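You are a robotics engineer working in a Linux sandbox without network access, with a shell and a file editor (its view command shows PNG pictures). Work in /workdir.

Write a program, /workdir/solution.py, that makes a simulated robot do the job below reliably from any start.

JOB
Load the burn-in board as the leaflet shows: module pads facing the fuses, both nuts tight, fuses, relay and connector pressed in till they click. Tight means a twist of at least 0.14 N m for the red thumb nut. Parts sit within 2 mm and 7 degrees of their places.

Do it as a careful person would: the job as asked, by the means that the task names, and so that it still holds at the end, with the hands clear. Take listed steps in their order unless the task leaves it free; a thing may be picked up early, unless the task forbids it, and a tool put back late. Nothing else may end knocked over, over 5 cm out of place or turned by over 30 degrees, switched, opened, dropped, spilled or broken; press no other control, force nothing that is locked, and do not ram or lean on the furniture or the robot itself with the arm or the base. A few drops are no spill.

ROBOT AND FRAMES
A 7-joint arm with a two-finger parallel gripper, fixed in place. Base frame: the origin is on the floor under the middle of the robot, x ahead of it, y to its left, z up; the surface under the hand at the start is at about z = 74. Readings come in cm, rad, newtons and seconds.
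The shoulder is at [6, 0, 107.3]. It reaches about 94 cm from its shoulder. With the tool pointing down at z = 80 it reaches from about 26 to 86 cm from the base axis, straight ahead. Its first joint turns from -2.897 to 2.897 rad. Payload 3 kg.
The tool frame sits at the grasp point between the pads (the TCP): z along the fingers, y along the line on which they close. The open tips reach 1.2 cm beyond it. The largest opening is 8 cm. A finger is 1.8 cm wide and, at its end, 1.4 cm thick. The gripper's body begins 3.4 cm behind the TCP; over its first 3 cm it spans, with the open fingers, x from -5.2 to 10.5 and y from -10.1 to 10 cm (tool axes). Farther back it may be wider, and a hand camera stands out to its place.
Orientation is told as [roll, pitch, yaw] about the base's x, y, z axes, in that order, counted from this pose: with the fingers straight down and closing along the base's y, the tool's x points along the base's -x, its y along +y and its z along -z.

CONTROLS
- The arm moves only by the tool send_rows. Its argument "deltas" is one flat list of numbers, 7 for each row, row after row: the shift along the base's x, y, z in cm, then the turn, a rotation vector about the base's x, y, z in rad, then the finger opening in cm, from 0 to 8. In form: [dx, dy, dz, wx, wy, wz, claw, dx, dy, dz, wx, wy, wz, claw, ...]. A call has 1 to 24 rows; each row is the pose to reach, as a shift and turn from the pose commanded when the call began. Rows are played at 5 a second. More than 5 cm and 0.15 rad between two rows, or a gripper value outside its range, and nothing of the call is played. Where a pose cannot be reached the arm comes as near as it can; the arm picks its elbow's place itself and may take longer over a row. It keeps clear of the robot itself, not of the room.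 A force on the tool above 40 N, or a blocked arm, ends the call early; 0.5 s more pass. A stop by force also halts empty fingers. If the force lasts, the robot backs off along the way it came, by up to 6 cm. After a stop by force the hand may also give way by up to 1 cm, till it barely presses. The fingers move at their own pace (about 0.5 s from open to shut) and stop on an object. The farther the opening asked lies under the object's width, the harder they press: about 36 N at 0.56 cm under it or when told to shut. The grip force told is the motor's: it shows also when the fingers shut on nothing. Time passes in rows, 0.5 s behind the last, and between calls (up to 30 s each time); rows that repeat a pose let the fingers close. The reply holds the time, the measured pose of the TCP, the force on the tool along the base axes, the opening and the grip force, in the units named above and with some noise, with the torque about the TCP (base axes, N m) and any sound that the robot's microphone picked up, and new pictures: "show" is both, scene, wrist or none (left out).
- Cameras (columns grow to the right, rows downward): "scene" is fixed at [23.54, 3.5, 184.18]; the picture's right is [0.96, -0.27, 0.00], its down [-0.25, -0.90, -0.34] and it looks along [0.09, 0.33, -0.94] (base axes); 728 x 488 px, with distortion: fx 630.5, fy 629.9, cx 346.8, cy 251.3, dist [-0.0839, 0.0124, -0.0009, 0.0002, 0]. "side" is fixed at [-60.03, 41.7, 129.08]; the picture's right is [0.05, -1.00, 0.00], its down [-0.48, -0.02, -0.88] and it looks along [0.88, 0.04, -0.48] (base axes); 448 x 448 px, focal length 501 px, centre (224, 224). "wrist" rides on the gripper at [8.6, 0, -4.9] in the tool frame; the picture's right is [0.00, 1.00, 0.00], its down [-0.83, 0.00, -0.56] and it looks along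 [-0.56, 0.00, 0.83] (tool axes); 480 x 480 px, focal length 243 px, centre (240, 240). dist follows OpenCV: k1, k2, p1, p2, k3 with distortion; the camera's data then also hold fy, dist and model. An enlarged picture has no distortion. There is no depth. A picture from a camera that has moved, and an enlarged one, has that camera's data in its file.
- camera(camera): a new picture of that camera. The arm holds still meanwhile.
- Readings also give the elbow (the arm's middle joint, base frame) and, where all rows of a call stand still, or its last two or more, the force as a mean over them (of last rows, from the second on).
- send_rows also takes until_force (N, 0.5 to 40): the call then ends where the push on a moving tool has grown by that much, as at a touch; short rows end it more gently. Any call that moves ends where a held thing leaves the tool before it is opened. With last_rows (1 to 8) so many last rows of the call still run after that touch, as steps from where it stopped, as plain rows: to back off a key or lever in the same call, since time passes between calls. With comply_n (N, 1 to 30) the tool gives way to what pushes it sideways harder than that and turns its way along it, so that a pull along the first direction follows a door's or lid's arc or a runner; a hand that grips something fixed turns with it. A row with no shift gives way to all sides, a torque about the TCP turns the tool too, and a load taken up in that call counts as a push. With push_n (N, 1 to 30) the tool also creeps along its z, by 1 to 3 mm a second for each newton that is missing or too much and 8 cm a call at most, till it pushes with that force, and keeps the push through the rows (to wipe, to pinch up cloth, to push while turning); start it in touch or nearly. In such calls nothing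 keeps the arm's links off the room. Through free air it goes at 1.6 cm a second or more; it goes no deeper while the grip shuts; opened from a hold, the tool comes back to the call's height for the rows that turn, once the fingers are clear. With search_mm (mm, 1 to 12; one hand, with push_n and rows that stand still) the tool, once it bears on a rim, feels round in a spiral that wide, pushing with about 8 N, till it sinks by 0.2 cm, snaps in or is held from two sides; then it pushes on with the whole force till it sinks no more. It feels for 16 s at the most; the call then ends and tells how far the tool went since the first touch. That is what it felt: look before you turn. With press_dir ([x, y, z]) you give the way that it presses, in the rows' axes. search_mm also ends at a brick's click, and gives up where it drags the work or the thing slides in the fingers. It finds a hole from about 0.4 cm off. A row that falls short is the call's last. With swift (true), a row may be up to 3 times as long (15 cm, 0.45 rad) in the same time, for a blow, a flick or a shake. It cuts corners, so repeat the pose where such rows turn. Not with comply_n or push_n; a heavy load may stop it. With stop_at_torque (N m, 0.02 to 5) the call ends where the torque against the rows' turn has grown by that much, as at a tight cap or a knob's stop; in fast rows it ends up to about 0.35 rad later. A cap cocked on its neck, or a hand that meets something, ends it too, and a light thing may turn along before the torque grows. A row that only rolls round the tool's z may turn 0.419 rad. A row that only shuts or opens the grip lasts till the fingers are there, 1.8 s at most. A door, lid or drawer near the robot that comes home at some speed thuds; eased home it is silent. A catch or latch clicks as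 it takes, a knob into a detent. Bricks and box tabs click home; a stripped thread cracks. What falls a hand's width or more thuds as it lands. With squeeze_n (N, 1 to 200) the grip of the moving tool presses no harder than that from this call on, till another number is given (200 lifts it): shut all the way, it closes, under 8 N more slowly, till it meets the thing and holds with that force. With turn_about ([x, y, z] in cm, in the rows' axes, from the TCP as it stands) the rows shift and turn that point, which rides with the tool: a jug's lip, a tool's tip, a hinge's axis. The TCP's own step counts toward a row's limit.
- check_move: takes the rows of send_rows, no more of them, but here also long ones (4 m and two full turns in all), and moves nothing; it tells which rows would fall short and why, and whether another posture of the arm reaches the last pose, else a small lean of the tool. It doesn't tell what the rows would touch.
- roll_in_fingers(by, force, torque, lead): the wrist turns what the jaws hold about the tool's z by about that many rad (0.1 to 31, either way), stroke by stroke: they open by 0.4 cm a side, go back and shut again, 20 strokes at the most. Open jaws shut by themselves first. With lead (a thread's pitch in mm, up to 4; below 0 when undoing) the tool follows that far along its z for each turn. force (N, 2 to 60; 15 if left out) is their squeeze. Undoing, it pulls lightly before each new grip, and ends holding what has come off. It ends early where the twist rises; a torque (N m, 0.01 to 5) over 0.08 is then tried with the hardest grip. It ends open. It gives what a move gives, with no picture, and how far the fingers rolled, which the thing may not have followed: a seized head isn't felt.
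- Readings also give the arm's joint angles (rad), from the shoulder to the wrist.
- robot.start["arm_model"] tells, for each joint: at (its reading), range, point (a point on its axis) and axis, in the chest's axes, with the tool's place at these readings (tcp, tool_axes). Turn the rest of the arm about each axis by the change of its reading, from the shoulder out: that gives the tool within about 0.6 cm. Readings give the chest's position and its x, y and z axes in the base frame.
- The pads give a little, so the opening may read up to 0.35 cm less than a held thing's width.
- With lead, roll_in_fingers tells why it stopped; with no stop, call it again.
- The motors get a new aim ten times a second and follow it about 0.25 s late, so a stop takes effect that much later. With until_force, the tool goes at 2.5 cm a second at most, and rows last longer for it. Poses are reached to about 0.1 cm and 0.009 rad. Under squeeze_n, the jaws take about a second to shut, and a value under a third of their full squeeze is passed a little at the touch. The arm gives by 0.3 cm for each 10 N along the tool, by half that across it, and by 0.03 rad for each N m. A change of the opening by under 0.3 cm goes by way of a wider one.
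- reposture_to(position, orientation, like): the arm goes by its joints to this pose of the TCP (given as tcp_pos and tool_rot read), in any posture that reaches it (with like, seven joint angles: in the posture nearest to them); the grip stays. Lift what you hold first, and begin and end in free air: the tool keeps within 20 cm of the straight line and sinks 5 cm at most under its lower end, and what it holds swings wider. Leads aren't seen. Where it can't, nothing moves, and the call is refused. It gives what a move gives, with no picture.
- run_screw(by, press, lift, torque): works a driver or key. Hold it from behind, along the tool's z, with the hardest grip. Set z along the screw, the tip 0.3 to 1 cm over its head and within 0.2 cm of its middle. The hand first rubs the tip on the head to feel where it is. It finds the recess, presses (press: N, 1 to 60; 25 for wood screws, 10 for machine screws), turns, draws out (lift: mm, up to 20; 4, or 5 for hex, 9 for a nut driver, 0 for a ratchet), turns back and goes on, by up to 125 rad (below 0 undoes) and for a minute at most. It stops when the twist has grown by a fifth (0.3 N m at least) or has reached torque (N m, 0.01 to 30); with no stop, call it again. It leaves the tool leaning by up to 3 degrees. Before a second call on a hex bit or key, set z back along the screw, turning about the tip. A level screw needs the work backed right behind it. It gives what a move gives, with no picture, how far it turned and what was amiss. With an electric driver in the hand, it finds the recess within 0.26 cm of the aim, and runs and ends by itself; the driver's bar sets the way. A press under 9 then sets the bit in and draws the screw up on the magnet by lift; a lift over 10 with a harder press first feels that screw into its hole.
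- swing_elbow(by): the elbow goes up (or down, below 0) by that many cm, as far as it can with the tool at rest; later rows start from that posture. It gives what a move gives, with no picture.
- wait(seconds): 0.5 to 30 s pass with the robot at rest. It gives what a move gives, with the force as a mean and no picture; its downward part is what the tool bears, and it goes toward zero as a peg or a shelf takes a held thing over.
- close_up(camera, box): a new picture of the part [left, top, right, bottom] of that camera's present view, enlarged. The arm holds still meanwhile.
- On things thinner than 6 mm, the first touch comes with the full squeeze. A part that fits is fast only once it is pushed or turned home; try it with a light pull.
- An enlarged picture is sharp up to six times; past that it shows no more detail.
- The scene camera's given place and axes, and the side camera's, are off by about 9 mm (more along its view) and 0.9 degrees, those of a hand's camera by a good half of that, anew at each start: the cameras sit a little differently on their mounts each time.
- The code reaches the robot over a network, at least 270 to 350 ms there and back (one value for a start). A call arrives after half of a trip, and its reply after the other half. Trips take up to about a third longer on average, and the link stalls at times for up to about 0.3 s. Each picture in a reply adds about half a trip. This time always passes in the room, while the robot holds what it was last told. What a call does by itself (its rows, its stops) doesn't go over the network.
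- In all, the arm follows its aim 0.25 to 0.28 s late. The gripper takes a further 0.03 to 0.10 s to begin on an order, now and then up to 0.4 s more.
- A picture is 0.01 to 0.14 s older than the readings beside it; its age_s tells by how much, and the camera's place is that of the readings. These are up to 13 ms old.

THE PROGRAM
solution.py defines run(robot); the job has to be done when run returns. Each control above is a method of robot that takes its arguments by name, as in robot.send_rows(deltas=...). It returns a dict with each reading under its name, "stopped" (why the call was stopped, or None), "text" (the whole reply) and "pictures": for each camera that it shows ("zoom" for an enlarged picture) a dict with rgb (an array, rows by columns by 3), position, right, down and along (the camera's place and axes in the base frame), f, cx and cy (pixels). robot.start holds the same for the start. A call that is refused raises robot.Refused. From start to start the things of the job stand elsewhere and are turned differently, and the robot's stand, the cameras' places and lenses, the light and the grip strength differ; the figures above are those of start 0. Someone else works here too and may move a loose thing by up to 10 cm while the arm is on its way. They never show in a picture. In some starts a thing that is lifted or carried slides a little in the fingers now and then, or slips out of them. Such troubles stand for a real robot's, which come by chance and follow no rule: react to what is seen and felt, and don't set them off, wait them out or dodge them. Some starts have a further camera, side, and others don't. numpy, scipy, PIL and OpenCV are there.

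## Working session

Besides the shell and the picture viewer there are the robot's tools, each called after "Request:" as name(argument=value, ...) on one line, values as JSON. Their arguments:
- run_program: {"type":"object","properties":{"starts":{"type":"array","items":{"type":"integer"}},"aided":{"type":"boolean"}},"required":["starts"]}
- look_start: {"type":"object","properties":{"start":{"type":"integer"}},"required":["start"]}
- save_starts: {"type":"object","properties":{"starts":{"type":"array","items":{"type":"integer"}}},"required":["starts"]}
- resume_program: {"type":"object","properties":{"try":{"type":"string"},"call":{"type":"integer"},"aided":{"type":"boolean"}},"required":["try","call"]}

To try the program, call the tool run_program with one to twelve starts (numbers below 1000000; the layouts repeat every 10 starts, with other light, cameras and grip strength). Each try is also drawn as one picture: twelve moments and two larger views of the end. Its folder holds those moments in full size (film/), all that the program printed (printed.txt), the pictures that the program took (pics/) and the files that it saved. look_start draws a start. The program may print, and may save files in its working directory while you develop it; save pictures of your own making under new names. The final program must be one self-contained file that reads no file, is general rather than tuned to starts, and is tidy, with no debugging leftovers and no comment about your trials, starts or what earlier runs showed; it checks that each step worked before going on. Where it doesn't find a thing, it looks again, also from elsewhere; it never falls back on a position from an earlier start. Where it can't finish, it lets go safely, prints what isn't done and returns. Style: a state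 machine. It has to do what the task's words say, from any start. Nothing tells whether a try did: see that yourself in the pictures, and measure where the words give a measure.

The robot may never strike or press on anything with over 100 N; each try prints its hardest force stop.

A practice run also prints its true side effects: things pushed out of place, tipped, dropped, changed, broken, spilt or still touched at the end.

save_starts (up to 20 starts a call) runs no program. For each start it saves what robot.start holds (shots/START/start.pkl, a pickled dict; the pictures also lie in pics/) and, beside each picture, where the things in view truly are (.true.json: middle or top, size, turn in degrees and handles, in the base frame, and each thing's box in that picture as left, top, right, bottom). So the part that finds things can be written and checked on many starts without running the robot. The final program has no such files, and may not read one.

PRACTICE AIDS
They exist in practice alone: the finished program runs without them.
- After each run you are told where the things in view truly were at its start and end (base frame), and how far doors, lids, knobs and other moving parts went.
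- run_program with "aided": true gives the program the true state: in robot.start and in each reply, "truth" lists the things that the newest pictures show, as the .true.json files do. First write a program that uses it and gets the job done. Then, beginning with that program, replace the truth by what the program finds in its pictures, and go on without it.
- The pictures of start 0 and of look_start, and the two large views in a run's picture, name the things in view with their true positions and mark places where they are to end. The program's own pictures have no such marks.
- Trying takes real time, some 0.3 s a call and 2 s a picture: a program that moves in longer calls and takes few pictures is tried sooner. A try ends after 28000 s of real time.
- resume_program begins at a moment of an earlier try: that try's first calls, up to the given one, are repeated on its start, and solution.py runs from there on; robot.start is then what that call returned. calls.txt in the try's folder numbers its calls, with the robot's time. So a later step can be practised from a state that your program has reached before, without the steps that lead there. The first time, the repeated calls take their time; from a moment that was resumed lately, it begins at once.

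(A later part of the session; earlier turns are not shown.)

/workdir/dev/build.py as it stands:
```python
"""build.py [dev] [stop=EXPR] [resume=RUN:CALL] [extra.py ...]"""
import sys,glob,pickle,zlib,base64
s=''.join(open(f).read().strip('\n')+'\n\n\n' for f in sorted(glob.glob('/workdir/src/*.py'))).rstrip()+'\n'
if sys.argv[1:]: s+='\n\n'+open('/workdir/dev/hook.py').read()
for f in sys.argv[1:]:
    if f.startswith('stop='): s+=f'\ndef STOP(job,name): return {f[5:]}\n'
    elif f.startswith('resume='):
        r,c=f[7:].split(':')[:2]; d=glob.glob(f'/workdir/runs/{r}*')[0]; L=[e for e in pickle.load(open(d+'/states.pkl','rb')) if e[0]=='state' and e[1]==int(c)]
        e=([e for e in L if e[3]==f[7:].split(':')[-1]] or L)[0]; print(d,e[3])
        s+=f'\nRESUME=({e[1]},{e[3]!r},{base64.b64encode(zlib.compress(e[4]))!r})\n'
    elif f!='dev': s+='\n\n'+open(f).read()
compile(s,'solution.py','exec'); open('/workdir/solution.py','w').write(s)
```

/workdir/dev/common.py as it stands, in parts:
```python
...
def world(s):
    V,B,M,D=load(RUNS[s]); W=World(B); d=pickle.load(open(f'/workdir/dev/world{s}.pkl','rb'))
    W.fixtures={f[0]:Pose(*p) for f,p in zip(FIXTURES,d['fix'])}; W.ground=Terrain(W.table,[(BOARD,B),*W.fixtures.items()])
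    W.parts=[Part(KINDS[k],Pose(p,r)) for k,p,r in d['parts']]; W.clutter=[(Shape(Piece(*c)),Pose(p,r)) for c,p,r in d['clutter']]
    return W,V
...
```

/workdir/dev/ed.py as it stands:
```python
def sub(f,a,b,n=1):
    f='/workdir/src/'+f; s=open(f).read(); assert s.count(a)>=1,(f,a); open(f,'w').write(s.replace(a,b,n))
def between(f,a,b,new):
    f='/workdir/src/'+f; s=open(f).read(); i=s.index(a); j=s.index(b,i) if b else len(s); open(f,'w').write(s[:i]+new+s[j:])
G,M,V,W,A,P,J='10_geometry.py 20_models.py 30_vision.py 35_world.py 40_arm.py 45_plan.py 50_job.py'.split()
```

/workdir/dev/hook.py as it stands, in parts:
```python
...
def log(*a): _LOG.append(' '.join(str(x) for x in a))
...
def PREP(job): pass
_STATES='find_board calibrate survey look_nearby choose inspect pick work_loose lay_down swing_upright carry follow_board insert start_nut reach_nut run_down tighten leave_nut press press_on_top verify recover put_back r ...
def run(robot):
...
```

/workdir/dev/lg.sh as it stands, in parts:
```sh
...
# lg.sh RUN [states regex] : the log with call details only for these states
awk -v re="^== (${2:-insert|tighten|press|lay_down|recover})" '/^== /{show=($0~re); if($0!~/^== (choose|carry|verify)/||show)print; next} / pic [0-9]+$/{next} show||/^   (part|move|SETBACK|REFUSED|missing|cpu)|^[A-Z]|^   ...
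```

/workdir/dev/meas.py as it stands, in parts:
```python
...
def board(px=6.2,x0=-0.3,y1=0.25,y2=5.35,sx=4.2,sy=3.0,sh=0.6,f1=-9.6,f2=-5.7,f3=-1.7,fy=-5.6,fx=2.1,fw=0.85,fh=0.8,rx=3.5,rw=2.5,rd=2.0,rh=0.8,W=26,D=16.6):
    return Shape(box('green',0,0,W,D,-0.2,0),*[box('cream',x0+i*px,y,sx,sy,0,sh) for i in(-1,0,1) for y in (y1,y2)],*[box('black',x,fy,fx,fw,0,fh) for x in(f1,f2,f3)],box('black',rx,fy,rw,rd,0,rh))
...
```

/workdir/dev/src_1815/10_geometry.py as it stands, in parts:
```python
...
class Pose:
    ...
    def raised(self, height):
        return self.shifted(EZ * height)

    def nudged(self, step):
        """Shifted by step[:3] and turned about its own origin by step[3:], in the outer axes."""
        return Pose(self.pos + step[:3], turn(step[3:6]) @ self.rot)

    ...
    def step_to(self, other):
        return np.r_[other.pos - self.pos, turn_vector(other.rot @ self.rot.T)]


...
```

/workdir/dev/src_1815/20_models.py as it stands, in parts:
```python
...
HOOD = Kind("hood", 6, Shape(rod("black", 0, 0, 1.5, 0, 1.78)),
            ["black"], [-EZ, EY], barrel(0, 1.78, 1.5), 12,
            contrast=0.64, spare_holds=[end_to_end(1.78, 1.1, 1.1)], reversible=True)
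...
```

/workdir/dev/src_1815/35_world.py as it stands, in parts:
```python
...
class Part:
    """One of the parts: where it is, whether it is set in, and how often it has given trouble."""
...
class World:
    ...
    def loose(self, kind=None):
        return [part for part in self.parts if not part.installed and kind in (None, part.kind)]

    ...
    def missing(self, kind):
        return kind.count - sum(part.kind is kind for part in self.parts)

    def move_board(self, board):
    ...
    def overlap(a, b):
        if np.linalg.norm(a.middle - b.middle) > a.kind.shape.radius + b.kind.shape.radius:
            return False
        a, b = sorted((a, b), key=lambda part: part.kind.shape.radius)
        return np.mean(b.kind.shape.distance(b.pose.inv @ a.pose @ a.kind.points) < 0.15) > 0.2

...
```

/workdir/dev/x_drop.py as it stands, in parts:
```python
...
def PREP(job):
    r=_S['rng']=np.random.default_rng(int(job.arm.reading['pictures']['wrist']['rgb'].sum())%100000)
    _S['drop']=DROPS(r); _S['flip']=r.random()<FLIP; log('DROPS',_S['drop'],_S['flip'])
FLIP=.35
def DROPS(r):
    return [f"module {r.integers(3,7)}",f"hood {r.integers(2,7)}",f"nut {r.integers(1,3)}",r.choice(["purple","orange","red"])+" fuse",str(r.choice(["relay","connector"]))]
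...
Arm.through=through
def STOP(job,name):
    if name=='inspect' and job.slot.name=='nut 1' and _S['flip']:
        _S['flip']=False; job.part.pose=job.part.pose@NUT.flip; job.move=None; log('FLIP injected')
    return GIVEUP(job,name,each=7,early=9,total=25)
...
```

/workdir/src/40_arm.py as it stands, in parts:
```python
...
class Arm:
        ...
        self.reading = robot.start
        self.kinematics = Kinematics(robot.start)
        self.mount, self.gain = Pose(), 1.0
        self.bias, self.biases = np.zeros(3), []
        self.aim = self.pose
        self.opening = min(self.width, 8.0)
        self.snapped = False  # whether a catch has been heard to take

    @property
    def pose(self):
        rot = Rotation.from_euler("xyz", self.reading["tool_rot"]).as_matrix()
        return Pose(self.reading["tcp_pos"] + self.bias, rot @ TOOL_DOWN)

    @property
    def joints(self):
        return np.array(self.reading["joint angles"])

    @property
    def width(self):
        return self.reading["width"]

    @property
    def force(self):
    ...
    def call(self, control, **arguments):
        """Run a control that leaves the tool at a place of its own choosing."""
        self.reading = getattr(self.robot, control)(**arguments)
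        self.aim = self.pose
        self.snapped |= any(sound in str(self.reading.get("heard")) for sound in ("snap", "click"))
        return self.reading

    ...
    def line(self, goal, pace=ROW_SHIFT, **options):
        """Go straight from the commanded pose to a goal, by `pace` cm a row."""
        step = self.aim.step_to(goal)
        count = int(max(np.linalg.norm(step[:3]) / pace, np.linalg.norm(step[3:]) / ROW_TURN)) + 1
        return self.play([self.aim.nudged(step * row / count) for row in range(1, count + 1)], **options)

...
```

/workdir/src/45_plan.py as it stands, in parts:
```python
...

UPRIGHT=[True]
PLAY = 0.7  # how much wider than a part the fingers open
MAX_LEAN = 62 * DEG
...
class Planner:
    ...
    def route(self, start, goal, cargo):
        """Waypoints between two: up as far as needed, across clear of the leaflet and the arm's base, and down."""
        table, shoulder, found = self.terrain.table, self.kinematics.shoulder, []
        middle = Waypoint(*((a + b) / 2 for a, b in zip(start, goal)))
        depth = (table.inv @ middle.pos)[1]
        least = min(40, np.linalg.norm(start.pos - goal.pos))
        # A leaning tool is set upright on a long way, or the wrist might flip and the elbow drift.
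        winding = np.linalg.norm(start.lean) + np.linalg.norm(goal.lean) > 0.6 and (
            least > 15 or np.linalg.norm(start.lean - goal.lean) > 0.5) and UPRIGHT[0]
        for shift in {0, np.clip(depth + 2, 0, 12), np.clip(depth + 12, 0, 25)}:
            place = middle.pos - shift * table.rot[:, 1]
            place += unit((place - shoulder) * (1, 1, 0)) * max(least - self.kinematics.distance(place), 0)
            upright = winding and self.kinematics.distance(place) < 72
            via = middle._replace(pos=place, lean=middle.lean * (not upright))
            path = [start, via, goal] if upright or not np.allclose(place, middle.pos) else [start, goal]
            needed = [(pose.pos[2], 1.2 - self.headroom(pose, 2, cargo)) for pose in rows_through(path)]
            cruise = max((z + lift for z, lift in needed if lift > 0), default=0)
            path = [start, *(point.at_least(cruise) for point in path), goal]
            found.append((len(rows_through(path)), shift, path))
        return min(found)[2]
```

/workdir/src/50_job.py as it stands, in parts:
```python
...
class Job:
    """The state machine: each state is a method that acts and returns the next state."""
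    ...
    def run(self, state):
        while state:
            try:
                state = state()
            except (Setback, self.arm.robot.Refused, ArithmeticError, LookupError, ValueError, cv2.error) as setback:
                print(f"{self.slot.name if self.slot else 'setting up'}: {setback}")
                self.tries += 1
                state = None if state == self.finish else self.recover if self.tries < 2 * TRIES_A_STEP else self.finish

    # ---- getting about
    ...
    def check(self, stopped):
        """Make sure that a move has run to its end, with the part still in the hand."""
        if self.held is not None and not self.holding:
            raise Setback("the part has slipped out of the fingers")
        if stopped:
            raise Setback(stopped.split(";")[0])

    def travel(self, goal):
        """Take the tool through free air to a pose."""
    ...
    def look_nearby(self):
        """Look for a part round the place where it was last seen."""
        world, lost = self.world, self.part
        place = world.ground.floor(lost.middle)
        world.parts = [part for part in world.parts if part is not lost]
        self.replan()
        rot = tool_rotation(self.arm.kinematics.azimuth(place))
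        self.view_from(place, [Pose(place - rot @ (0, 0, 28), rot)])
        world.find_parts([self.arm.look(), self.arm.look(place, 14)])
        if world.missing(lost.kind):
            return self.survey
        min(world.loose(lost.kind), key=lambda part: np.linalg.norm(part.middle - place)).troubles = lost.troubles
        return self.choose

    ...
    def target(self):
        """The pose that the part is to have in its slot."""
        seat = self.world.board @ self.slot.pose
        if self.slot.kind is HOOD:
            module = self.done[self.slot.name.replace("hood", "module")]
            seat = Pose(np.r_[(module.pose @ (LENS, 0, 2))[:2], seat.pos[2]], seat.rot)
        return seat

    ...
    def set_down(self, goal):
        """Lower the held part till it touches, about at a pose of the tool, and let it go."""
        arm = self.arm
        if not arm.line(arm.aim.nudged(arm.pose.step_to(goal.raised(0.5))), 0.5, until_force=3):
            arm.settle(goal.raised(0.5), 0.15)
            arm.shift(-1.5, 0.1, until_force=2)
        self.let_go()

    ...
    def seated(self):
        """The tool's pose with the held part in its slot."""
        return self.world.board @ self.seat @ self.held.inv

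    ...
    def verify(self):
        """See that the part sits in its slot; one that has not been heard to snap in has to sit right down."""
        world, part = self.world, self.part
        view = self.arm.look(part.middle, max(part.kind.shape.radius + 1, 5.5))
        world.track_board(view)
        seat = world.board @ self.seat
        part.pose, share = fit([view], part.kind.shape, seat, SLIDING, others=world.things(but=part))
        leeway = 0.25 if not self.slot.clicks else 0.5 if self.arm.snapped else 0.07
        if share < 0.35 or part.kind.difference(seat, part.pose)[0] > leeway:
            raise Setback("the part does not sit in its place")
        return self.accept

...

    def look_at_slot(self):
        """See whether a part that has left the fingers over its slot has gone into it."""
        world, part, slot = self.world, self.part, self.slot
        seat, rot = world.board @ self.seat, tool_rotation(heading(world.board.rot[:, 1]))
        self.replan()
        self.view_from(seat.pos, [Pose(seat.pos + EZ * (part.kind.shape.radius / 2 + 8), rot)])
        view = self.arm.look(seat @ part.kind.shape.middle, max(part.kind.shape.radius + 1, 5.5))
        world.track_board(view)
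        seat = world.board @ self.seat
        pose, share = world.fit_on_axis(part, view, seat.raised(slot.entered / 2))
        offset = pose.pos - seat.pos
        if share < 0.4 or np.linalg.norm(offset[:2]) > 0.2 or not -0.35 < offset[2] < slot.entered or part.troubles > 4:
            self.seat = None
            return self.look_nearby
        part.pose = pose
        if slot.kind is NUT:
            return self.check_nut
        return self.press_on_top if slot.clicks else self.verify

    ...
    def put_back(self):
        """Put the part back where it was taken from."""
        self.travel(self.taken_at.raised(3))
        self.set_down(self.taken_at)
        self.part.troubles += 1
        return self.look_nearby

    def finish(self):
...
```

```bash
cd /workdir; for r in 127 618; do echo "#### $r"; sed -n '/== case/,$p' runs/049_start$r/log.txt | sed "s/\[0.0, 0.0, 0.0\]//; s/, /,/g; s/stopped in row//; s/  */ /g; s/out of reach,approached as far as the arm can/OOR/; s/(1 is at the shoulder)//; s/ F \[[^]]*\]//; s/'position'://;s/'orientation'://" | grep -E "^==|SETBACK|start|end |after|short|repost" | cut -c1-200; done
```

```text
#### 127
== case False 1.5 0
 start [1.3,0.6,-0.5,2.2,-1.0,0.9,-0.6]
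 end [-1.4,0.9,0.6,1.8,-2.8,-0.6,1.3]
 40 t74 r2 [0.0,0.0,8.49] -> [48.63,-7.41,7.47] w 2.97 {'OOR': 'row 1 (row 1: joint 5,6 at its end ; short by 1.2 cm and 0.017 rad)'}
 42 t84 reposture_to { [47.39,-32.11,88.39], [-0.13,-0.62,0.59],'like': [-0.85,0.22,0.11,2.38,1.2,0.58,-2.34]} -> [50.06,-5.56,12.93] w 2.97 Q [-0.9,0.2,0.1,2.4,1.2,0.6,-2.3] 
 after [-0.4,0.2,-0.2,2.4,0.1,0.6,-0.1]
== case False 1.5 0.15
 start [0.5,0.5,0.3,2.3,-1.4,1.1,-0.5]
 49 t108 r6 [8.1,-0.48,-3.07] -> [46.04,-7.22,7.24] w 3.04 {'OOR': 'row 3 (row 3: joint 5,6 at its end ; short by 2.8 cm and 0.105 rad)'}
 51 t110 r2 [0.0,0.0,5.16] -> [45.85,-7.27,8.83] w 3.04 {'OOR': 'row 1 (row 1: joint 5,6 at its end ; short by 1.0 cm and 0.017 rad)'}
 53 t119 reposture_to { [46.99,-28.86,87.95], [-0.21,-0.58,0.84],'like': [-0.8,0.18,0.11,2.43,1.17,0.59,-2.5]} -> [46.84,-5.92,12.46] w 3.04 Q [-0.8,0.2,0.2,2.4,1.2,0.6,-2.5] 
 end [-0.8,0.4,0.0,2.3,1.1,0.6,-2.4]
 after [-0.2,0.2,-0.4,2.4,0.2,0.6,-0.1]
== case False 3 -0.15
 start [0.7,0.5,0.1,2.1,-1.1,1.2,-0.5]
 end [-1.4,0.7,0.4,2.0,-2.4,-0.5,1.1]
 63 t151 reposture_to { [45.57,-30.83,87.86], [-0.0,-0.6,0.37],'like': [-0.84,0.18,0.11,2.44,1.19,0.55,-2.15]} -> [48.74,-7.36,12.41] w 2.95 Q [-0.9,0.2,0.2,2.4,1.2,0.5,-2.1] 
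 after [-0.5,0.2,-0.2,2.4,0.1,0.6,-0.0]
== case True 1.5 0
 start [0.5,0.5,0.3,2.2,-1.3,1.2,-0.5]
 end [-1.8,0.7,0.9,2.4,0.2,0.2,-1.7]
 after [-0.5,0.2,-0.2,2.4,0.0,0.6,-0.0]
== case True 1.5 0.15
 start [0.4,0.5,0.4,2.3,-1.5,1.2,-0.5]
 end [-1.7,0.6,0.8,2.4,0.4,0.3,-2.0]
 after [-0.6,0.2,-0.1,2.4,0.0,0.6,-0.0]
== case True 3 -0.15
 start [0.4,0.6,0.5,2.1,-1.2,1.4,-0.5]
 end [-1.8,0.7,1.0,2.5,0.1,0.1,-1.5]
 after [-0.5,0.2,-0.2,2.4,0.1,0.6,-0.0]
#### 618
== case False 1.5 0
 start [0.8,0.4,-0.4,2.3,1.5,1.2,-2.6]
 37 t69 r20 [-44.19,-18.82,-4.35] yaw 1.3 -> [-17.67,-12.61,6.35] w 3.01 Q [2.7,0.6,-1.2,2.7,2.5,0.6,-3.6] {'OOR': "row 14 (row 14: the arm would meet the robot's body; short by 1.7 cm and 0.07 rad)"}
 38 t70 r4 [-6.98,-1.61,-0.69] yaw 0.2 -> [-17.81,-12.61,6.34] w 3.01 Q [2.7,0.6,-1.2,2.7,2.5,0.6,-3.6] {'OOR': "row 1 (row 1: the arm would meet the robot's body; short by 2.4 cm and 0.105 rad)"}
 40 t72 r3 [0.0,0.0,9.54] -> [-17.59,-12.39,10.07] w 3.01 Q [2.9,0.5,-1.4,2.7,2.4,0.4,-3.6] {'OOR': 'row 2 (row 2: joint 1,7 at its end ; short by 2.7 cm and 0.0 rad)'}
 41 t73 r2 [-1.26,2.31,6.0] {'until_force': 8} -> [-17.72,-12.27,10.27] w 3.01 Q [2.9,0.5,-1.4,2.7,2.4,0.4,-3.6] {'OOR': 'row 1 (row 1: joint 1,7 at its end ; short by 3.1 cm and 0.07 rad)'}
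 42 t78 reposture_to { [13.46,53.02,106.04], [0.0,0.0,2.22],'like': [1.43,-0.02,-0.0,2.13,-0.0,1.04,-0.78]} -> [-29.97,-6.04,30.6] w 3.01 Q [1.7,-0.0,-0.2,2.1,-0.0,1.0,-0.8] 
 end [2.0,0.4,-0.3,2.3,-1.3,0.3,-0.9]
 after [1.8,0.2,-0.1,2.3,0.0,0.6,-0.0]
== case False 1.5 0.15
 start [0.9,0.5,-0.6,2.2,1.4,1.3,-2.6]
 50 t103 r20 [-44.18,-18.81,-4.32] yaw 1.3 -> [-15.93,-12.3,6.57] w 3.02 Q [2.7,0.7,-1.3,2.7,2.3,0.8,-3.6] {'OOR': "row 13 (row 13: the arm would meet the robot's body; short by 0.8 cm and 0.035 rad)"
 51 t104 r4 [-6.98,-1.61,-0.68] yaw 0.2 -> [-15.94,-12.27,6.57] w 3.02 Q [2.7,0.7,-1.3,2.7,2.3,0.8,-3.6] {'OOR': "row 1 (row 1: the arm would meet the robot's body; short by 2.5 cm and 0.105 rad)"}
 53 t107 r2 [0.0,0.0,8.88] -> [-15.82,-12.09,10.29] w 3.02 Q [2.9,0.5,-1.5,2.8,2.2,0.6,-3.6] {'OOR': 'row 1 (row 1: joint 1,7 at its end ; short by 0.9 cm and 0.0 rad)'}
 54 t108 r2 [-1.05,2.14,5.31] {'until_force': 8} -> [-15.91,-11.87,10.41] w 3.02 Q [2.9,0.5,-1.5,2.7,2.2,0.6,-3.6] {'OOR': 'row 1 (row 1: joint 1,7 at its end ; short by 2.7 cm and 0.052 rad)'}
 55 t113 reposture_to { [13.46,53.02,106.04], [0.0,0.0,2.22],'like': [1.43,-0.02,-0.0,2.13,-0.0,1.04,-0.78]} -> [-30.04,-6.04,30.61] w 3.02 Q [1.7,-0.0,-0.3,2.1,-0.0,1.0,-0.8] 
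 end [2.1,0.5,-0.5,2.3,-1.4,0.2,-0.9]
 after [1.8,0.2,-0.1,2.3,0.0,0.6,-0.0]
== case False 3 -0.15
 start [0.6,0.3,-0.3,2.4,1.6,1.0,-2.6]
 63 t139 r20 [-46.49,-18.53,-4.58] yaw 1.4 -> [-21.8,-10.82,7.48] w 3.03 Q [2.7,0.6,-1.0,2.5,2.5,0.3,-3.6] {'OOR': "row 15 (row 15: the arm would meet the robot's body; short by 2.3 cm and 0.105 rad)"
 67 t148 reposture_to { [13.46,53.02,106.04], [0.0,0.0,2.22],'like': [1.43,-0.02,-0.0,2.13,-0.0,1.04,-0.78]} -> [-30.04,-6.07,30.61] w 3.03 Q [1.8,-0.0,-0.3,2.1,-0.0,1.0,-0.8] 
 end [2.0,0.4,-0.3,2.3,-1.1,0.4,-1.0]
 after [1.9,0.2,-0.2,2.3,0.1,0.6,-0.0]
== case True 1.5 0
 start [0.7,0.4,-0.3,2.3,1.5,1.1,-2.6]
 end [2.2,0.5,-0.5,2.3,-1.2,0.2,-1.0]
 after [1.9,0.2,-0.2,2.3,0.1,0.6,-0.1]
== case True 1.5 0.15
 start [0.8,0.5,-0.5,2.2,1.4,1.3,-2.6]
 end [1.9,0.4,-0.2,2.3,-1.5,0.3,-0.9]
 after [1.6,0.2,0.1,2.3,-0.0,0.6,0.0]
== case True 3 -0.15
 start [1.0,0.4,-0.7,2.3,1.7,1.2,-2.6]
 end [2.1,0.4,-0.4,2.3,-1.1,0.4,-1.0]
 after [1.9,0.2,-0.2,2.3,0.1,0.6,-0.1]
```

```bash
cd /workdir/dev; cat > e2.py <<'E'
from ed import *
sub(P,"UPRIGHT=[True]\n","")
sub(P," and UPRIGHT[0]","")
E
PYTHONPATH=$PYTHONPATH:. python3 e2.py; cd ..; F='s/\[0.0, 0.0, 0.0\]//; s/, /,/g; s/stopped in row//; s/  */ /g'; sed -n '/DROP at .-0.1/,$p' runs/047_start122/log.txt | grep -E "^==|SETBACK|move|part |missing" | sed "$F" | cut -c1-150 | head -50; echo; sed -n '/DROP at .-2.9/,$p' runs/047_start125/log.txt | grep -E "^==|SETBACK|move|part |missing" | grep -v -E "== (pick|choose|insert|recover)" | sed "$F" | cut -c1-130 | head -70; cat dev/t77.py; grep -n -A16 "^STEPS" src/20_models.py; grep -n "Slot = " -B2 -A3 src/20_models.py
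```

```text
 SETBACK the part has slipped out of the fingers
 part [-40.26,-0.0,-0.53] tilt 0.0 share 0.98 board 0.9 [ 0.03 -0.05]
 > hood 2: the part has slipped out of the fingers
== recover @218 hood 2 w436
== look_at_slot @219 hood 2 w438
== look_nearby @221 hood 2 w440
== survey @224 hood 2 w444
 missing ['hood'] mount [ 0.2972 0.1914 0.7076 -0.002 -0.0046 0.0108] board [31.82 43.04 75.47] -45.29 bias [ 0.037 -0.036 -0.002]
== choose @239 hood 2 w471
== inspect @239 hood 2 w471
 part [-3.14,-12.7,-0.53] tilt 0.0 share 0.89 
 move carry cost 0.0 lean [0,0] area 0.82 tool [-3.14,-12.7,-0.02] [-0.08,5.38,3.39]
== pick @243 hood 2 w482
== carry @249 hood 2 w491
 part [-0.06,5.31,5.26] tilt 0.1 share 0.62 [-0.02 -0. -0. ] [-0. -0.002 0. ] board 0.98 [-0.01 -0.04]
== insert @252 hood 2 w501
 SETBACK 3: the force on the tool changed by as much as was asked
== recover @253 hood 2 w504
== put_back @254 hood 2 w508
== look_nearby @259 hood 2 w522
== survey @262 hood 2 w525
 missing [] mount [ 0.2972 0.1914 0.7076 -0.002 -0.0046 0.0108] board [31.83 43.09 75.47] -45.35 bias [ 0.039 -0.035 -0.001]
== choose @277 hood 2 w549
== inspect @277 hood 2 w549
 part [-20.21,-17.9,-0.53] tilt 0.0 share 1.0 
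 move carry cost 0.0 lean [0,0] area 0.82 tool [-20.21,-17.9,-0.02] [-0.08,5.38,3.39]
== pick @281 hood 2 w557
== carry @287 hood 2 w564
 part [-0.13,5.25,5.28] tilt 0.3 share 0.53 [ 0.02 -0.01 -0. ] [ 0. -0.002 -0. ] board 0.98 [-0.02 -0.08]
== insert @290 hood 2 w572
 SETBACK 3: the force on the tool changed by as much as was asked
== recover @291 hood 2 w575
== put_back @292 hood 2 w579
== look_nearby @298 hood 2 w591
== choose @301 hood 2 w595
== inspect @301 hood 2 w595
 part [-14.88,-17.39,-0.53] tilt 0.0 share 1.0 
 move carry cost 0.0 lean [0,0] area 0.82 tool [-14.88,-17.39,-0.02] [-0.08,5.38,3.39]
== pick @305 hood 2 w599
== carry @311 hood 2 w607
 part [-0.03,5.37,5.31] tilt 0.1 share 0.57 [-0.01 -0.01 -0. ] [-0. -0.002 0. ] board 0.98 [ 0. -0.04]
== insert @314 hood 2 w613
 SETBACK 3: the force on the tool changed by as much as was asked
== recover @315 hood 2 w616
== put_back @316 hood 2 w619
== look_nearby @321 hood 2 w632
== choose @324 hood 2 w635
== inspect @324 hood 2 w635
 part [-3.13,-12.67,-0.53] tilt 0.0 share 0.91 
 move carry cost 0.0 lean [0,0] area 0.82 tool [-3.13,-12.67,-0.02] [-0.08,5.38,3.39]

 SETBACK the part has slipped out of the fingers
 part [-33.39,-7.86,-0.03] tilt 0.0 share 0.91 board 0.84 [-0.01 -0.04]
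 > hood 2: the part has slipped out of the fingers
== look_at_slot @256 hood 2 w535
== look_nearby @258 hood 2 w538
== survey @261 hood 2 w541
 missing [] mount [-0.255 0.0624 0.1629 0.0014 0.003 0.0088] board [35.28 53.76 75.44] -44.92 bias [ 0. 0.041 -0.012]
== inspect @277 hood 2 w569
 part [-3.77,0.45,0.89] tilt 0.0 share 0.75 
 move carry cost 0.55 lean [9,9] area 0.52 tool [-3.43,0.45,1.93] [0.12,5.09,3.92]
== carry @289 hood 2 w586
 part [-0.22,5.45,5.43] tilt 0.2 share 0.98 [-0.03 -0. 0.01] [-0. 0.004 0. ] board 0.99 [-0.01 -0.07]
== verify @298 hood 2 w602
 part [-0.12,5.49,2.88] tilt 0.0 share 0.85 board 0.98 [ 0.01 -0.05]
== inspect @299 hood 3 w603
 part [-3.25,-11.98,-0.53] tilt 0.0 share 1.0 
 move carry cost 0.0 lean [0,0] area 0.82 tool [-3.25,-11.98,-0.02] [6.16,5.44,3.39]
== carry @309 hood 3 w614
 part [6.29,5.46,5.22] tilt 0.1 share 0.91 [-0.06 -0. 0. ] [ 0. 0.005 -0. ] board 0.91 [ 0. -0.07]
== verify @318 hood 3 w636
 part [6.06,5.49,2.88] tilt 0.0 share 0.81 board 0.83 [-0. -0.05]
== inspect @319 hood 4 w638
 part [-24.21,-15.98,-0.53] tilt 0.0 share 0.9 
 move carry cost 0.0 lean [0,0] area 0.82 tool [-24.21,-15.98,-0.02] [-6.18,0.14,3.39]
== carry @329 hood 4 w648
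 part [-6.2,0.15,5.37] tilt 0.1 share 1.0 [-0.02 -0.01 -0.01] [-0. -0.001 -0. ] board 0.88 [ 0. -0.03]
== verify @341 hood 4 w670
 SETBACK the part does not sit in its place
 part [-6.35,0.34,2.88] tilt 0.0 share 0.87 board 0.89 [ 0.01 -0.06]
 > hood 4: the part does not sit in its place
== look_at_slot @344 hood 4 w673
== verify @346 hood 4 w675
 SETBACK the part does not sit in its place
 part [-6.33,0.35,2.88] tilt 0.0 share 0.93 board 0.88 [ 0. -0.06]
 > hood 4: the part does not sit in its place
== look_at_slot @349 hood 4 w679
== verify @351 hood 4 w680
 SETBACK the part does not sit in its place
 part [-6.33,0.34,2.88] tilt 0.0 share 0.96 board 0.87 [ 0.01 -0.07]
 > hood 4: the part does not sit in its place
== look_at_slot @354 hood 4 w683
== verify @356 hood 4 w685
 SETBACK the part does not sit in its place
 part [-6.33,0.34,2.88] tilt 0.0 share 0.94 board 0.88 [ 0.01 -0.06]
 > hood 4: the part does not sit in its place
== look_at_slot @359 hood 4 w688
== verify @361 hood 4 w690
 SETBACK the part does not sit in its place
 part [-6.33,0.36,2.88] tilt 0.0 share 0.93 board 0.9 [ 0.01 -0.03]
 > hood 4: the part does not sit in its place
== look_at_slot @364 hood 4 w694
== look_nearby @366 hood 4 w695
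== survey @369 hood 4 w698
 missing ['hood'] mount [-0.255 0.0624 0.1629 0.0014 0.003 0.0088] board [35.31 53.77 75.44] -44.99 bias [ 0. 0.041 -0.011]
== inspect @384 hood 4 w719
 SETBACK the part is not where it was seen
 part [-4.18,1.2,1.15] tilt 63.1 share 0.3 
 > hood 4: the part is not where it was seen
== look_nearby @390 hood 4 w729
== survey @393 hood 4 w732
 missing ['hood'] mount [-0.255 0.0624 0.1629 0.0014 0.003 0.0088] board [35.31 53.78 75.44] -44.99 bias [ 0. 0.038 -0.01 ]
== inspect @408 hood 4 w752
 part [-2.42,-17.18,-0.53] tilt 0.0 share 0.99 
 move carry cost 0.0 lean [0,0] area 0.82 tool [-2.42,-17.18,-0.02] [-6.18,0.14,3.39]
== carry @418 hood 4 w764
 part [-6.46,0.04,5.29] tilt 0.3 share 0.5 [-0.01 -0.01 -0.01] [ 0. -0.002 -0. ] board 0.86 [ 0.02 -0.04]
 SETBACK 3: the force on the tool changed by as much as was asked
== put_back @423 hood 4 w774
== look_nearby @428 hood 4 w781
== survey @431 hood 4 w784
from st import *
ims=[]
for a in sys.argv[1:]:
    run,lo,hi=a.split(':')
    for e,j,v in pics(run,['look_at_slot']):
        if not int(lo)<=e[1]<=int(hi): continue
        W=j.world; W.ground=W.lay_ground(); ok=W.track_board(v); seat=W.board@j.seat; p=j.part
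        pose,share=W.fit_on_axis(p,v,seat.raised(j.slot.entered/2))
        print(run,e[1],j.slot.name,ok,round(share,2),(W.board.rot.T@(pose.pos-seat.pos)).round(2))
        ims.append(crop(v,[(p.kind.shape,pose)],seat@p.kind.shape.middle,4,300,others=W.things(but=p)))
ims=ims[:15]; ims+=[ims[0]*0]*(-len(ims)%5)
cv2.imwrite('/workdir/pics/a.png',np.vstack([np.hstack(ims[i:i+5]) for i in range(0,len(ims),5)])[...,::-1])
217:STEPS = [
218-    *[Slot(f"module {number}", MODULE, Pose((x, y, 0.28)), 0.41, 0.2) for number, (x, y) in enumerate(SOCKETS, 1)],
219-    *[Slot(f"hood {number}", HOOD, Pose((x + LENS, y, 1.99)), 0.9, 0.3) for number, (x, y) in enumerate(SOCKETS, 1)],
220-    Slot("plate", PLATE, Pose((0, STUD_ROW, PLATE_FOOT)), STUD_TOP - PLATE_FOOT, 0.4),
221-    Slot("nut 1", NUT, Pose((*STUDS[0], PLATE_TOP)), STUD_TOP - PLATE_TOP, 0.9), Twist("running nut 1 down", "nut 1", 0),
222-    Slot("nut 2", NUT, Pose((*STUDS[1], PLATE_TOP)), STUD_TOP - PLATE_TOP, 0.9), Twist("running nut 2 down", "nut 2", 0.1),
223-    Twist("tightening nut 1", "nut 1", TIGHT), Twist("tightening nut 2", "nut 2", TIGHT),
224-    *[Slot(f"{colour} fuse", FUSES[colour], Pose((x, HOLDER_ROW, 0.23)), 0.64, 0.45, True)
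225-      for colour, x in FUSE_HOLDERS.items()],
226-    Slot("relay", RELAY, Pose((RELAY_HOLDER, HOLDER_ROW, 0.07)), 0.73, 0.56, True),
227-    Slot("connector", CONNECTOR, Pose((LOOP_HOLDER, HOLDER_ROW, 0.05)), 0.85, 0.66, True)]
228-
229-
230-# A fuse that lies flat is pinched by its top end and swung upright round the plate's front edge.
231-# Its pivot, the tool's pose in its frame, and the pivot's way as (y, z) from the lower rim of that edge.
232-PIVOT = np.array([0, 0, 1.44])
233-PINCH = Pose((0, 1.03, 1.9), np.c_[EZ, -EX, -EY])
211-# A place on the board: the part's pose there, how far above that it meets the mouth, from which
212-# height on it has surely gone in, and whether it has to be pressed home.
213:Slot = namedtuple("Slot", "name kind pose depth entered clicks", defaults=[False])
214-# A turn of a nut up to a torque.  The plate rocks on the hoods, so the nuts are drawn up in turns.
215-Twist = namedtuple("Twist", "name nut torque")
216-TIGHT = 0.22  # N m, with a margin over the 0.14 that the job asks for
```

```bash
cd /workdir/dev; export PYTHONPATH=$PYTHONPATH:.; ls ../runs/047_start125; python3 t77.py 047_start122:219:222 047_start125:250:370; ./c.sh 047_start125 "== insert @33" "== verify @341"; grep -A1 "== verify" ../runs/047_start125/log.txt | head -0; grep -E "^== verify" -A2 ../runs/047_start125/log.txt | grep -E "verify|part" | head -14 | cut -c1-100; sed -n '/^SOCKETS/p;/^LENS/p' ../src/20_models.py
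```

```text
calls.txt
film
film.png
log.txt
pics
printed.txt
solution.py
states.pkl
047_start122 221 hood 2 True 0.42 [-0.22 -0.   -0.  ]
047_start125 258 hood 2 True 0.06 [ 0.02 -0.    2.84]
047_start125 346 hood 4 True 0.84 [-0.13 -0.    0.25]
047_start125 351 hood 4 True 0.85 [-0.13 -0.    0.24]
047_start125 356 hood 4 True 0.86 [-0.14 -0.    0.24]
047_start125 361 hood 4 True 0.79 [-0.14 -0.    0.25]
047_start125 366 hood 4 True 0.77 [-0.14 -0.    0.25]
== insert @332 hood 4 w653
 333 t589 r3 [0.03,-0.01,-1.27] u5 -> err [0.12,0.06,1.08] F [-0.6,0.6,0.5] w 1.45 
 334 t590 r1 [-0.09,-0.04,0.08] -> err [-0.03,0.1,1.23] F [-0.2,-1.1,0.8] w 1.45 
 335 t591 r1 [0.02,-0.07,-0.02] -> err [-0.02,0.08,1.22] F [0.8,-0.7,-0.3] w 1.45 
 336 t592 r1 [0.01,-0.06,-0.01] -> err [-0.08,-0.05,1.25] F [-0.3,0.3,0.1] w 1.45 
 337 t594 r8 [0.0,0.0,-1.45] u5 -> err [-0.08,-0.1,0.91] F [-0.3,-0.1,0.7] w 1.45 5: TOUCH 
 338 t596 r5 P9} -> err [-0.13,-0.0,0.87] F [1.0,-1.4,7.4] w 1.45 
 339 t600 r5 P9,'search_mm': 4} -> err [-0.16,0.17,0.04] F [0.4,-0.9,6.5] w 1.45 5: it sank and bears again,or is held from two sides {'the tool went since the 
 340 t601 r1 -> [-6.32,0.3,3.41] F [-0.3,0.2,0.3] w 2.24 
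 341 t603 r5 [0.0,0.0,5.5] -> [-6.62,0.25,8.99] F [0.1,-0.8,0.1] w 2.24 
== verify @341 hood 4 w670
== verify @52 module 1 w135
   part [-6.63, 5.46, 1.59] tilt 0.0 share 0.56  board 0.87 [-0.02  0.02]
== verify @97 module 2 w224
   part [-0.4, 5.38, 1.59] tilt 0.0 share 0.61  board 0.97 [ 0.05 -0.02]
== verify @132 module 3 w292
   part [5.81, 5.44, 1.59] tilt 0.0 share 0.53  board 0.87 [ 0.05 -0.06]
== verify @156 module 4 w338
   part [-6.53, 0.14, 1.59] tilt 0.0 share 0.73  board 0.92 [-0.   -0.03]
== verify @175 module 5 w371
   part [-0.34, 0.15, 1.59] tilt 0.0 share 0.57  board 0.94 [-0.   -0.01]
== verify @215 module 6 w443
   part [5.84, 0.24, 1.59] tilt 0.0 share 0.57  board 0.88 [-0.02 -0.05]
== verify @240 hood 1 w507
   part [-6.18, 5.54, 2.88] tilt 0.0 share 0.78  board 0.84 [-0.01 -0.04]
SOCKETS = [(x, y) for y in (5.4, 0.2) for x in (-6.6, -0.4, 5.8)]
LENS = 0.35  # how far a module's lens sits off its middle
```

View /workdir/pics/a.png

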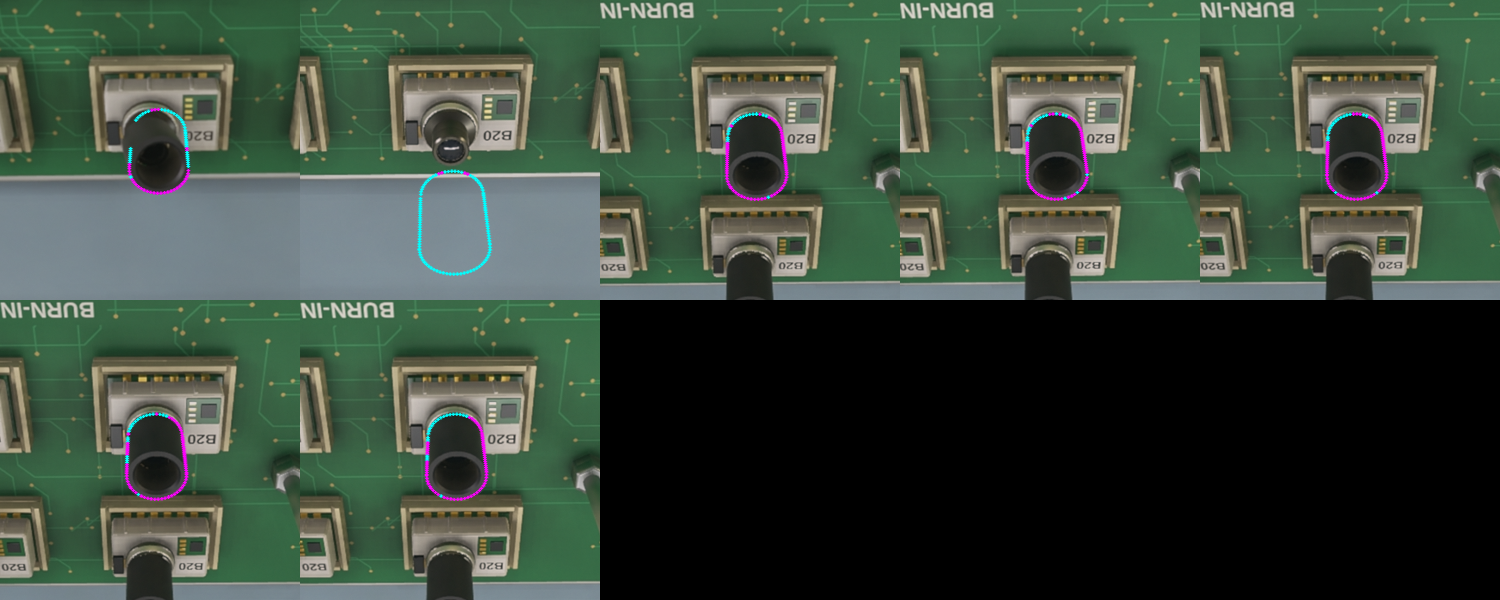

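```bash
cd /workdir/dev; export PYTHONPATH=$PYTHONPATH:.; cat > e3.py <<'E'
from ed import *
sub(W,'''        return kind.count - sum(part.kind is kind for part in self.parts)
''','''        return max(kind.count - sum(part.kind is kind for part in self.parts), 0)

    def admit(self, part):
        """Take a part into the list, in the stead of any loose one that was thought to be there."""
        self.parts = [old for old in self.parts if old.installed or not (old is part or self.overlap(part, old))] + [part]
''')
sub(J,'''            self.tries += 1
            return self.survey
        self.part, self.move''','''            self.tries += 1
            return self.suspect_slot
        self.part, self.move''')
sub(J,'''        min(world.loose(lost.kind), key=lambda part: np.linalg.norm(part.middle - place)).troubles = lost.troubles
''','''        nearest = min(world.loose(lost.kind), key=lambda part: np.linalg.norm(part.middle - place), default=lost)
        nearest.troubles = max(nearest.troubles, lost.troubles)
''')
sub(J,'''    @property
    def entered(self):''','''    @property
    def leeway(self):
        """How far to one side of its seat a part may sit; a hood goes along with its module in the socket."""
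        return 0.4 if self.slot.kind is HOOD else 0.25

    @property
    def entered(self):''')
sub(J,"leeway = 0.25 if not self.slot.clicks","leeway = self.leeway if not self.slot.clicks")
sub(J,'''    def look_at_slot(self):
        """See whether a part that has left the fingers over its slot has gone into it."""''','''    def suspect_slot(self):
        """Suppose, with a part missing or the way in blocked, that one has dropped into the slot."""
        self.part = Part(self.slot.kind, self.target())
        self.seat = self.world.board.inv @ self.part.pose
        return self.look_at_slot

    def look_at_slot(self):
        """See whether a part that has left the fingers has gone into the slot."""''')
sub(J,'''        offset = pose.pos - seat.pos
        if share < 0.4 or np.linalg.norm(offset[:2]) > 0.2 or not -0.35 < offset[2] < slot.entered or part.troubles > 4:
            self.seat = None
            return self.look_nearby
        part.pose = pose
''','''        aside, over = np.linalg.norm((pose.pos - seat.pos)[:2]), pose.pos[2] - seat.pos[2]
        if share < 0.4 or aside > self.leeway or not -0.35 < over < slot.entered or part.troubles > 4:
            self.seat = None
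            return self.look_nearby
        part.pose = pose
        world.admit(part)
''')
sub(J,'''        self.travel(self.taken_at.raised(3))
        self.set_down(self.taken_at)
        self.part.troubles += 1
        return self.look_nearby
''','''        over_slot = self.seat and np.linalg.norm((self.arm.pose.pos - self.seated.pos)[:2]) < 1
        self.travel(self.taken_at.raised(3))
        self.set_down(self.taken_at)
        self.part.troubles += 1
        return self.suspect_slot if over_slot else self.look_nearby
''')
E
python3 e3.py; sed -i 's/finish nudge check_nut/finish nudge check_nut suspect_slot/' hook.py; grep -n -B4 -A1 "above 40\|40 N" ../runs/047_start129/log.txt | cut -c1-220 | head -30; grep -c "above 40\|40 N" ../runs/047*/log.txt; for r in 120 121 123 124 126 129; do echo "## $r"; grep -E "SETBACK" ../runs/047_start$r/log.txt | grep -v slipped | cut -c1-120; done
```

```text
156-   108 t173 r3 [0.25, -0.15, -1.12] {'until_force': 5} -> err [0.0, -0.17, 0.74] F [0.1, -1.1, -0.3] w 2.09  
157-   109 t174 r1 [-0.0, 0.12, -0.02]  -> err [0.06, 0.06, 0.75] F [0.4, -0.2, 0.2] w 2.09  
158-   110 t175 r1 [-0.04, -0.04, -0.02]  -> err [0.09, -0.04, 0.75] F [0.4, 0.2, -0.2] w 2.09  
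159-   111 t176 r1 [-0.06, 0.03, -0.02]  -> err [-0.01, -0.08, 0.75] F [-0.3, -0.3, 0.0] w 2.09  
160:   112 t178 r5 [0.0, 0.0, -0.95] {'until_force': 5} -> err [-0.02, -0.06, 0.02] F [0.1, -0.1, -0.8] w 2.09 stopped in row 5: the force on the tool passed its limit at 40 N (the readings are from after the stop) 
161-   113 t179 r1 [0.0, 0.0, 0.0]  -> [5.75, 5.35, 1.85] F [-0.1, -0.1, 0.0] w 2.71  
--
1075-   733 t1324 r20 [29.89, -2.78, -1.56] yaw 2.7  -> [26.78, -6.42, 8.04] F [0.5, 0.6, 0.3] w 1.75  
1076-   734 t1326 r6 [2.99, -0.28, -4.84] yaw 0.3  -> [29.68, -6.62, 3.07] F [-1.1, -0.6, 0.2] w 1.76  
1077-   735 t1328 r5 [0.06, -0.1, -2.21] {'until_force': 3} -> [29.72, -6.89, 1.22] F [-0.4, 0.2, 0.0] w 1.78  
1078-   736 t1329 r1 [0.01, 0.11, -0.25]  -> [29.81, -6.72, 0.97] F [-0.1, 0.3, 0.2] w 1.78  
1079:   737 t1332 r16 [0.0, 0.0, -1.5] {'until_force': 2} -> [29.67, -6.86, 0.3] F [-0.1, 0.5, 0.3] w 1.78 stopped in row 10: the force on the tool passed its limit at 40 N (the readings are from after the stop) 
1080-   738 t1333 r1 [0.0, 0.0, 0.0]  -> [29.67, -6.86, 0.24] F [-0.1, -0.4, 0.1] w 2.57  
../runs/047_start120/log.txt:0
../runs/047_start121/log.txt:0
../runs/047_start122/log.txt:0
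../runs/047_start123/log.txt:0
../runs/047_start124/log.txt:0
../runs/047_start125/log.txt:0
../runs/047_start126/log.txt:0
../runs/047_start127/log.txt:0
../runs/047_start129/log.txt:2
../runs/047_start618/log.txt:0
## 120
   SETBACK the fingers closed to 0.00 cm, not on the part
   SETBACK the part does not sit well in the fingers
   SETBACK row 1 steps farther than a row can; nothing moved
## 121
## 123
   SETBACK the fingers closed to 0.04 cm, not on the part
   SETBACK the fingers closed to 0.00 cm, not on the part
   SETBACK the fingers closed to 0.00 cm, not on the part
   SETBACK the fingers closed to 1.19 cm, not on the part
   SETBACK the fingers closed to 1.25 cm, not on the part
## 124
   SETBACK the part is not where it was seen
## 126
   SETBACK the nut is not seen on its stud
   SETBACK the part does not sit well in the fingers
## 129
   SETBACK the part does not sit well in the fingers
```

```bash
cd /workdir; F='s/\[0.0, 0.0, 0.0\]//; s/, /,/g; s/stopped in row//; s/  */ /g'; grep -B14 -A6 "REFUSED" runs/047_start120/log.txt | grep -v " pic [0-9]*$" | sed "$F" | cut -c1-170; echo; grep -E "DROP|SETBACK|^== (nudge|survey|look_)|move lay|^   part.*tilt.*share [0-9.]* $" runs/047_start123/log.txt | sed "$F" | grep -B3 -A2 "closed to" | cut -c1-140
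```

```text
 346 t591 r3 [0.0,-6.97,-5.0] -> [-29.24,-9.71,5.6] F [0.5,-0.8,-0.1] w 8.01 
 part [-29.35,-9.53,-0.11] tilt 6.0 share 0.98 
 move carry cost 0.11 lean [6,0] area 0.59 tool [-29.35,-9.62,0.75] [6.19,0.22,3.74]
== pick @347 hood 6 w655
 348 t595 r13 [-0.03,0.05,-1.04] yaw 1.6 -> [-29.3,-9.58,4.6] F [-0.2,-0.2,0.7] w 2.19 
 349 t596 r2 [-0.01,-0.01,-1.51] -> [-29.32,-9.66,3.14] F [-0.6,0.4,0.0] w 2.19 
 350 t598 r5 [0.0,0.0,-2.1] {'until_force': 4} -> [-29.38,-9.66,0.96] F [0.4,0.6,0.4] w 2.19 
 351 t599 r2 [0.0,0.0,-0.27] {'until_force': 3} -> [-29.35,-9.66,0.74] F [0.8,0.2,0.2] w 2.19 
 352 t601 r1 {'squeeze_n': 200} -> [-29.34,-9.66,0.77] F [0.4,-0.4,1.0] w 1.37 
 353 t602 r3 [0.0,0.0,2.0] -> [-29.35,-9.69,2.7] F [-0.2,-0.5,0.0] w 1.37 
== carry @353 hood 6 w662
 354 t603 r4 [2.96,0.82,5.16] -> [-29.42,-9.64,4.03] F [0.2,-0.9,3.9] w 0.0 2: the held thing left the tool 
DROP at [-8.6 -3.9 7.9]
 REFUSED send_rows {} row 1 steps farther than a row can; nothing moved
Traceback (most recent call last):
 File "solution.py",line 2270,in g
 try: return f(self)
 ~^^^^^^
 File "solution.py",line 1957,in carry
 self.travel(self.seated.raised(self.slot.depth + 3))

 part [6.07,-13.24,-1.19] tilt 90.0 share 0.95 
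 part [16.6,0.07,-0.41] tilt 99.6 share 0.92 
 move lay_down cost 3.66 lean [30,15] area 0.05 tool [16.41,-0.03,0.98] [47.98,-11.94,0.1]
 SETBACK the fingers closed to 0.04 cm,not on the part
== look_nearby @671 orange fuse w1603
 part [17.06,0.11,-0.54] tilt 98.7 share 0.93 
 move lay_down cost 4.63 lean [6,3] area 0.09 tool [17.38,-0.03,0.78] [47.89,-12.63,0.16]
 SETBACK the fingers closed to 0.00 cm,not on the part
== look_nearby @684 orange fuse w1621
 part [17.07,0.14,-0.56] tilt 97.9 share 0.97 
--
== look_nearby @713 orange fuse w1747
 part [17.27,2.91,-0.62] tilt 96.0 share 0.97 
 move lay_down cost 4.46 lean [42,30] area 0.1 tool [17.42,2.81,0.71] [47.9,-12.39,0.24]
 SETBACK the fingers closed to 0.00 cm,not on the part
== survey @728 orange fuse w1770
 part [17.85,2.98,-0.69] tilt 90.0 share 0.97 
--
== look_nearby @825 red fuse w1928
 part [7.36,-3.55,0.23] tilt 90.0 share 0.95 
 move lay_down cost 3.2 lean [6,6] area 0.19 tool [7.31,-3.18,1.35] [47.9,-12.11,-0.07]
 SETBACK the fingers closed to 1.19 cm,not on the part
== survey @840 red fuse w1954
 part [7.62,-2.31,0.23] tilt 90.0 share 0.96 
 move lay_down cost 2.81 lean [0,0] area 0.48 tool [7.62,-2.61,1.27] [48.3,-12.67,-0.15]
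 SETBACK the fingers closed to 1.25 cm,not on the part
== look_nearby @870 red fuse w2013
 part [8.11,-2.32,0.23] tilt 90.0 share 0.95 
```

```bash
cd /workdir/dev; cat > x_drop2.py <<'E'
exec(open_src)
E
python3 - <<'E'
s=open('/workdir/dev/x_drop.py').read()
s=s.replace("_S['drop']=DROPS(r);","_S['drop']=DROPS(r); _S['low']=[d for d in _S['drop'] if r.random()<.6]; _S['drop']=[d for d in _S['drop'] if d not in _S['low']]; log('LOW',_S['low']);")
s=s.replace("def STOP(job,name):\n","""_insert,_las=Job.insert,Job.look_at_slot
def insert(self):
    if self.slot.name in _S['low']:
        _S['low'].remove(self.slot.name); arm=self.arm; h=_S['rng'].uniform(.3,1.4)
        arm.line(arm.aim.nudged(arm.pose.step_to(self.seated.raised(self.slot.depth+h))),.5,until_force=5)
        _S['blind']=_S['rng'].random()<.6; log('DROP low',round(h,2),'blind',_S['blind']); w=arm.width+.9
        arm.call('send_rows',deltas=[0,0,0,0,0,0,w]*2+[0,0,1.5,0,0,0,w,0,0,3,0,0,0,w,0,0,3,0,0,0,0,0,0,3,0,0,0,0]); self.check('injected slip')
    return _insert(self)
def look_at_slot(self):
    if _S.get('blind'):
        _S['blind']=False; self.seat=None; return self.look_nearby
    return _las(self)
Job.insert,Job.look_at_slot=insert,look_at_slot
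def STOP(job,name):
""")
open('/workdir/dev/x_drop2.py','w').write(s)
E
cd ..; python3 dev/build.py dev/x_drop2.py
```

```text
(no output)
```

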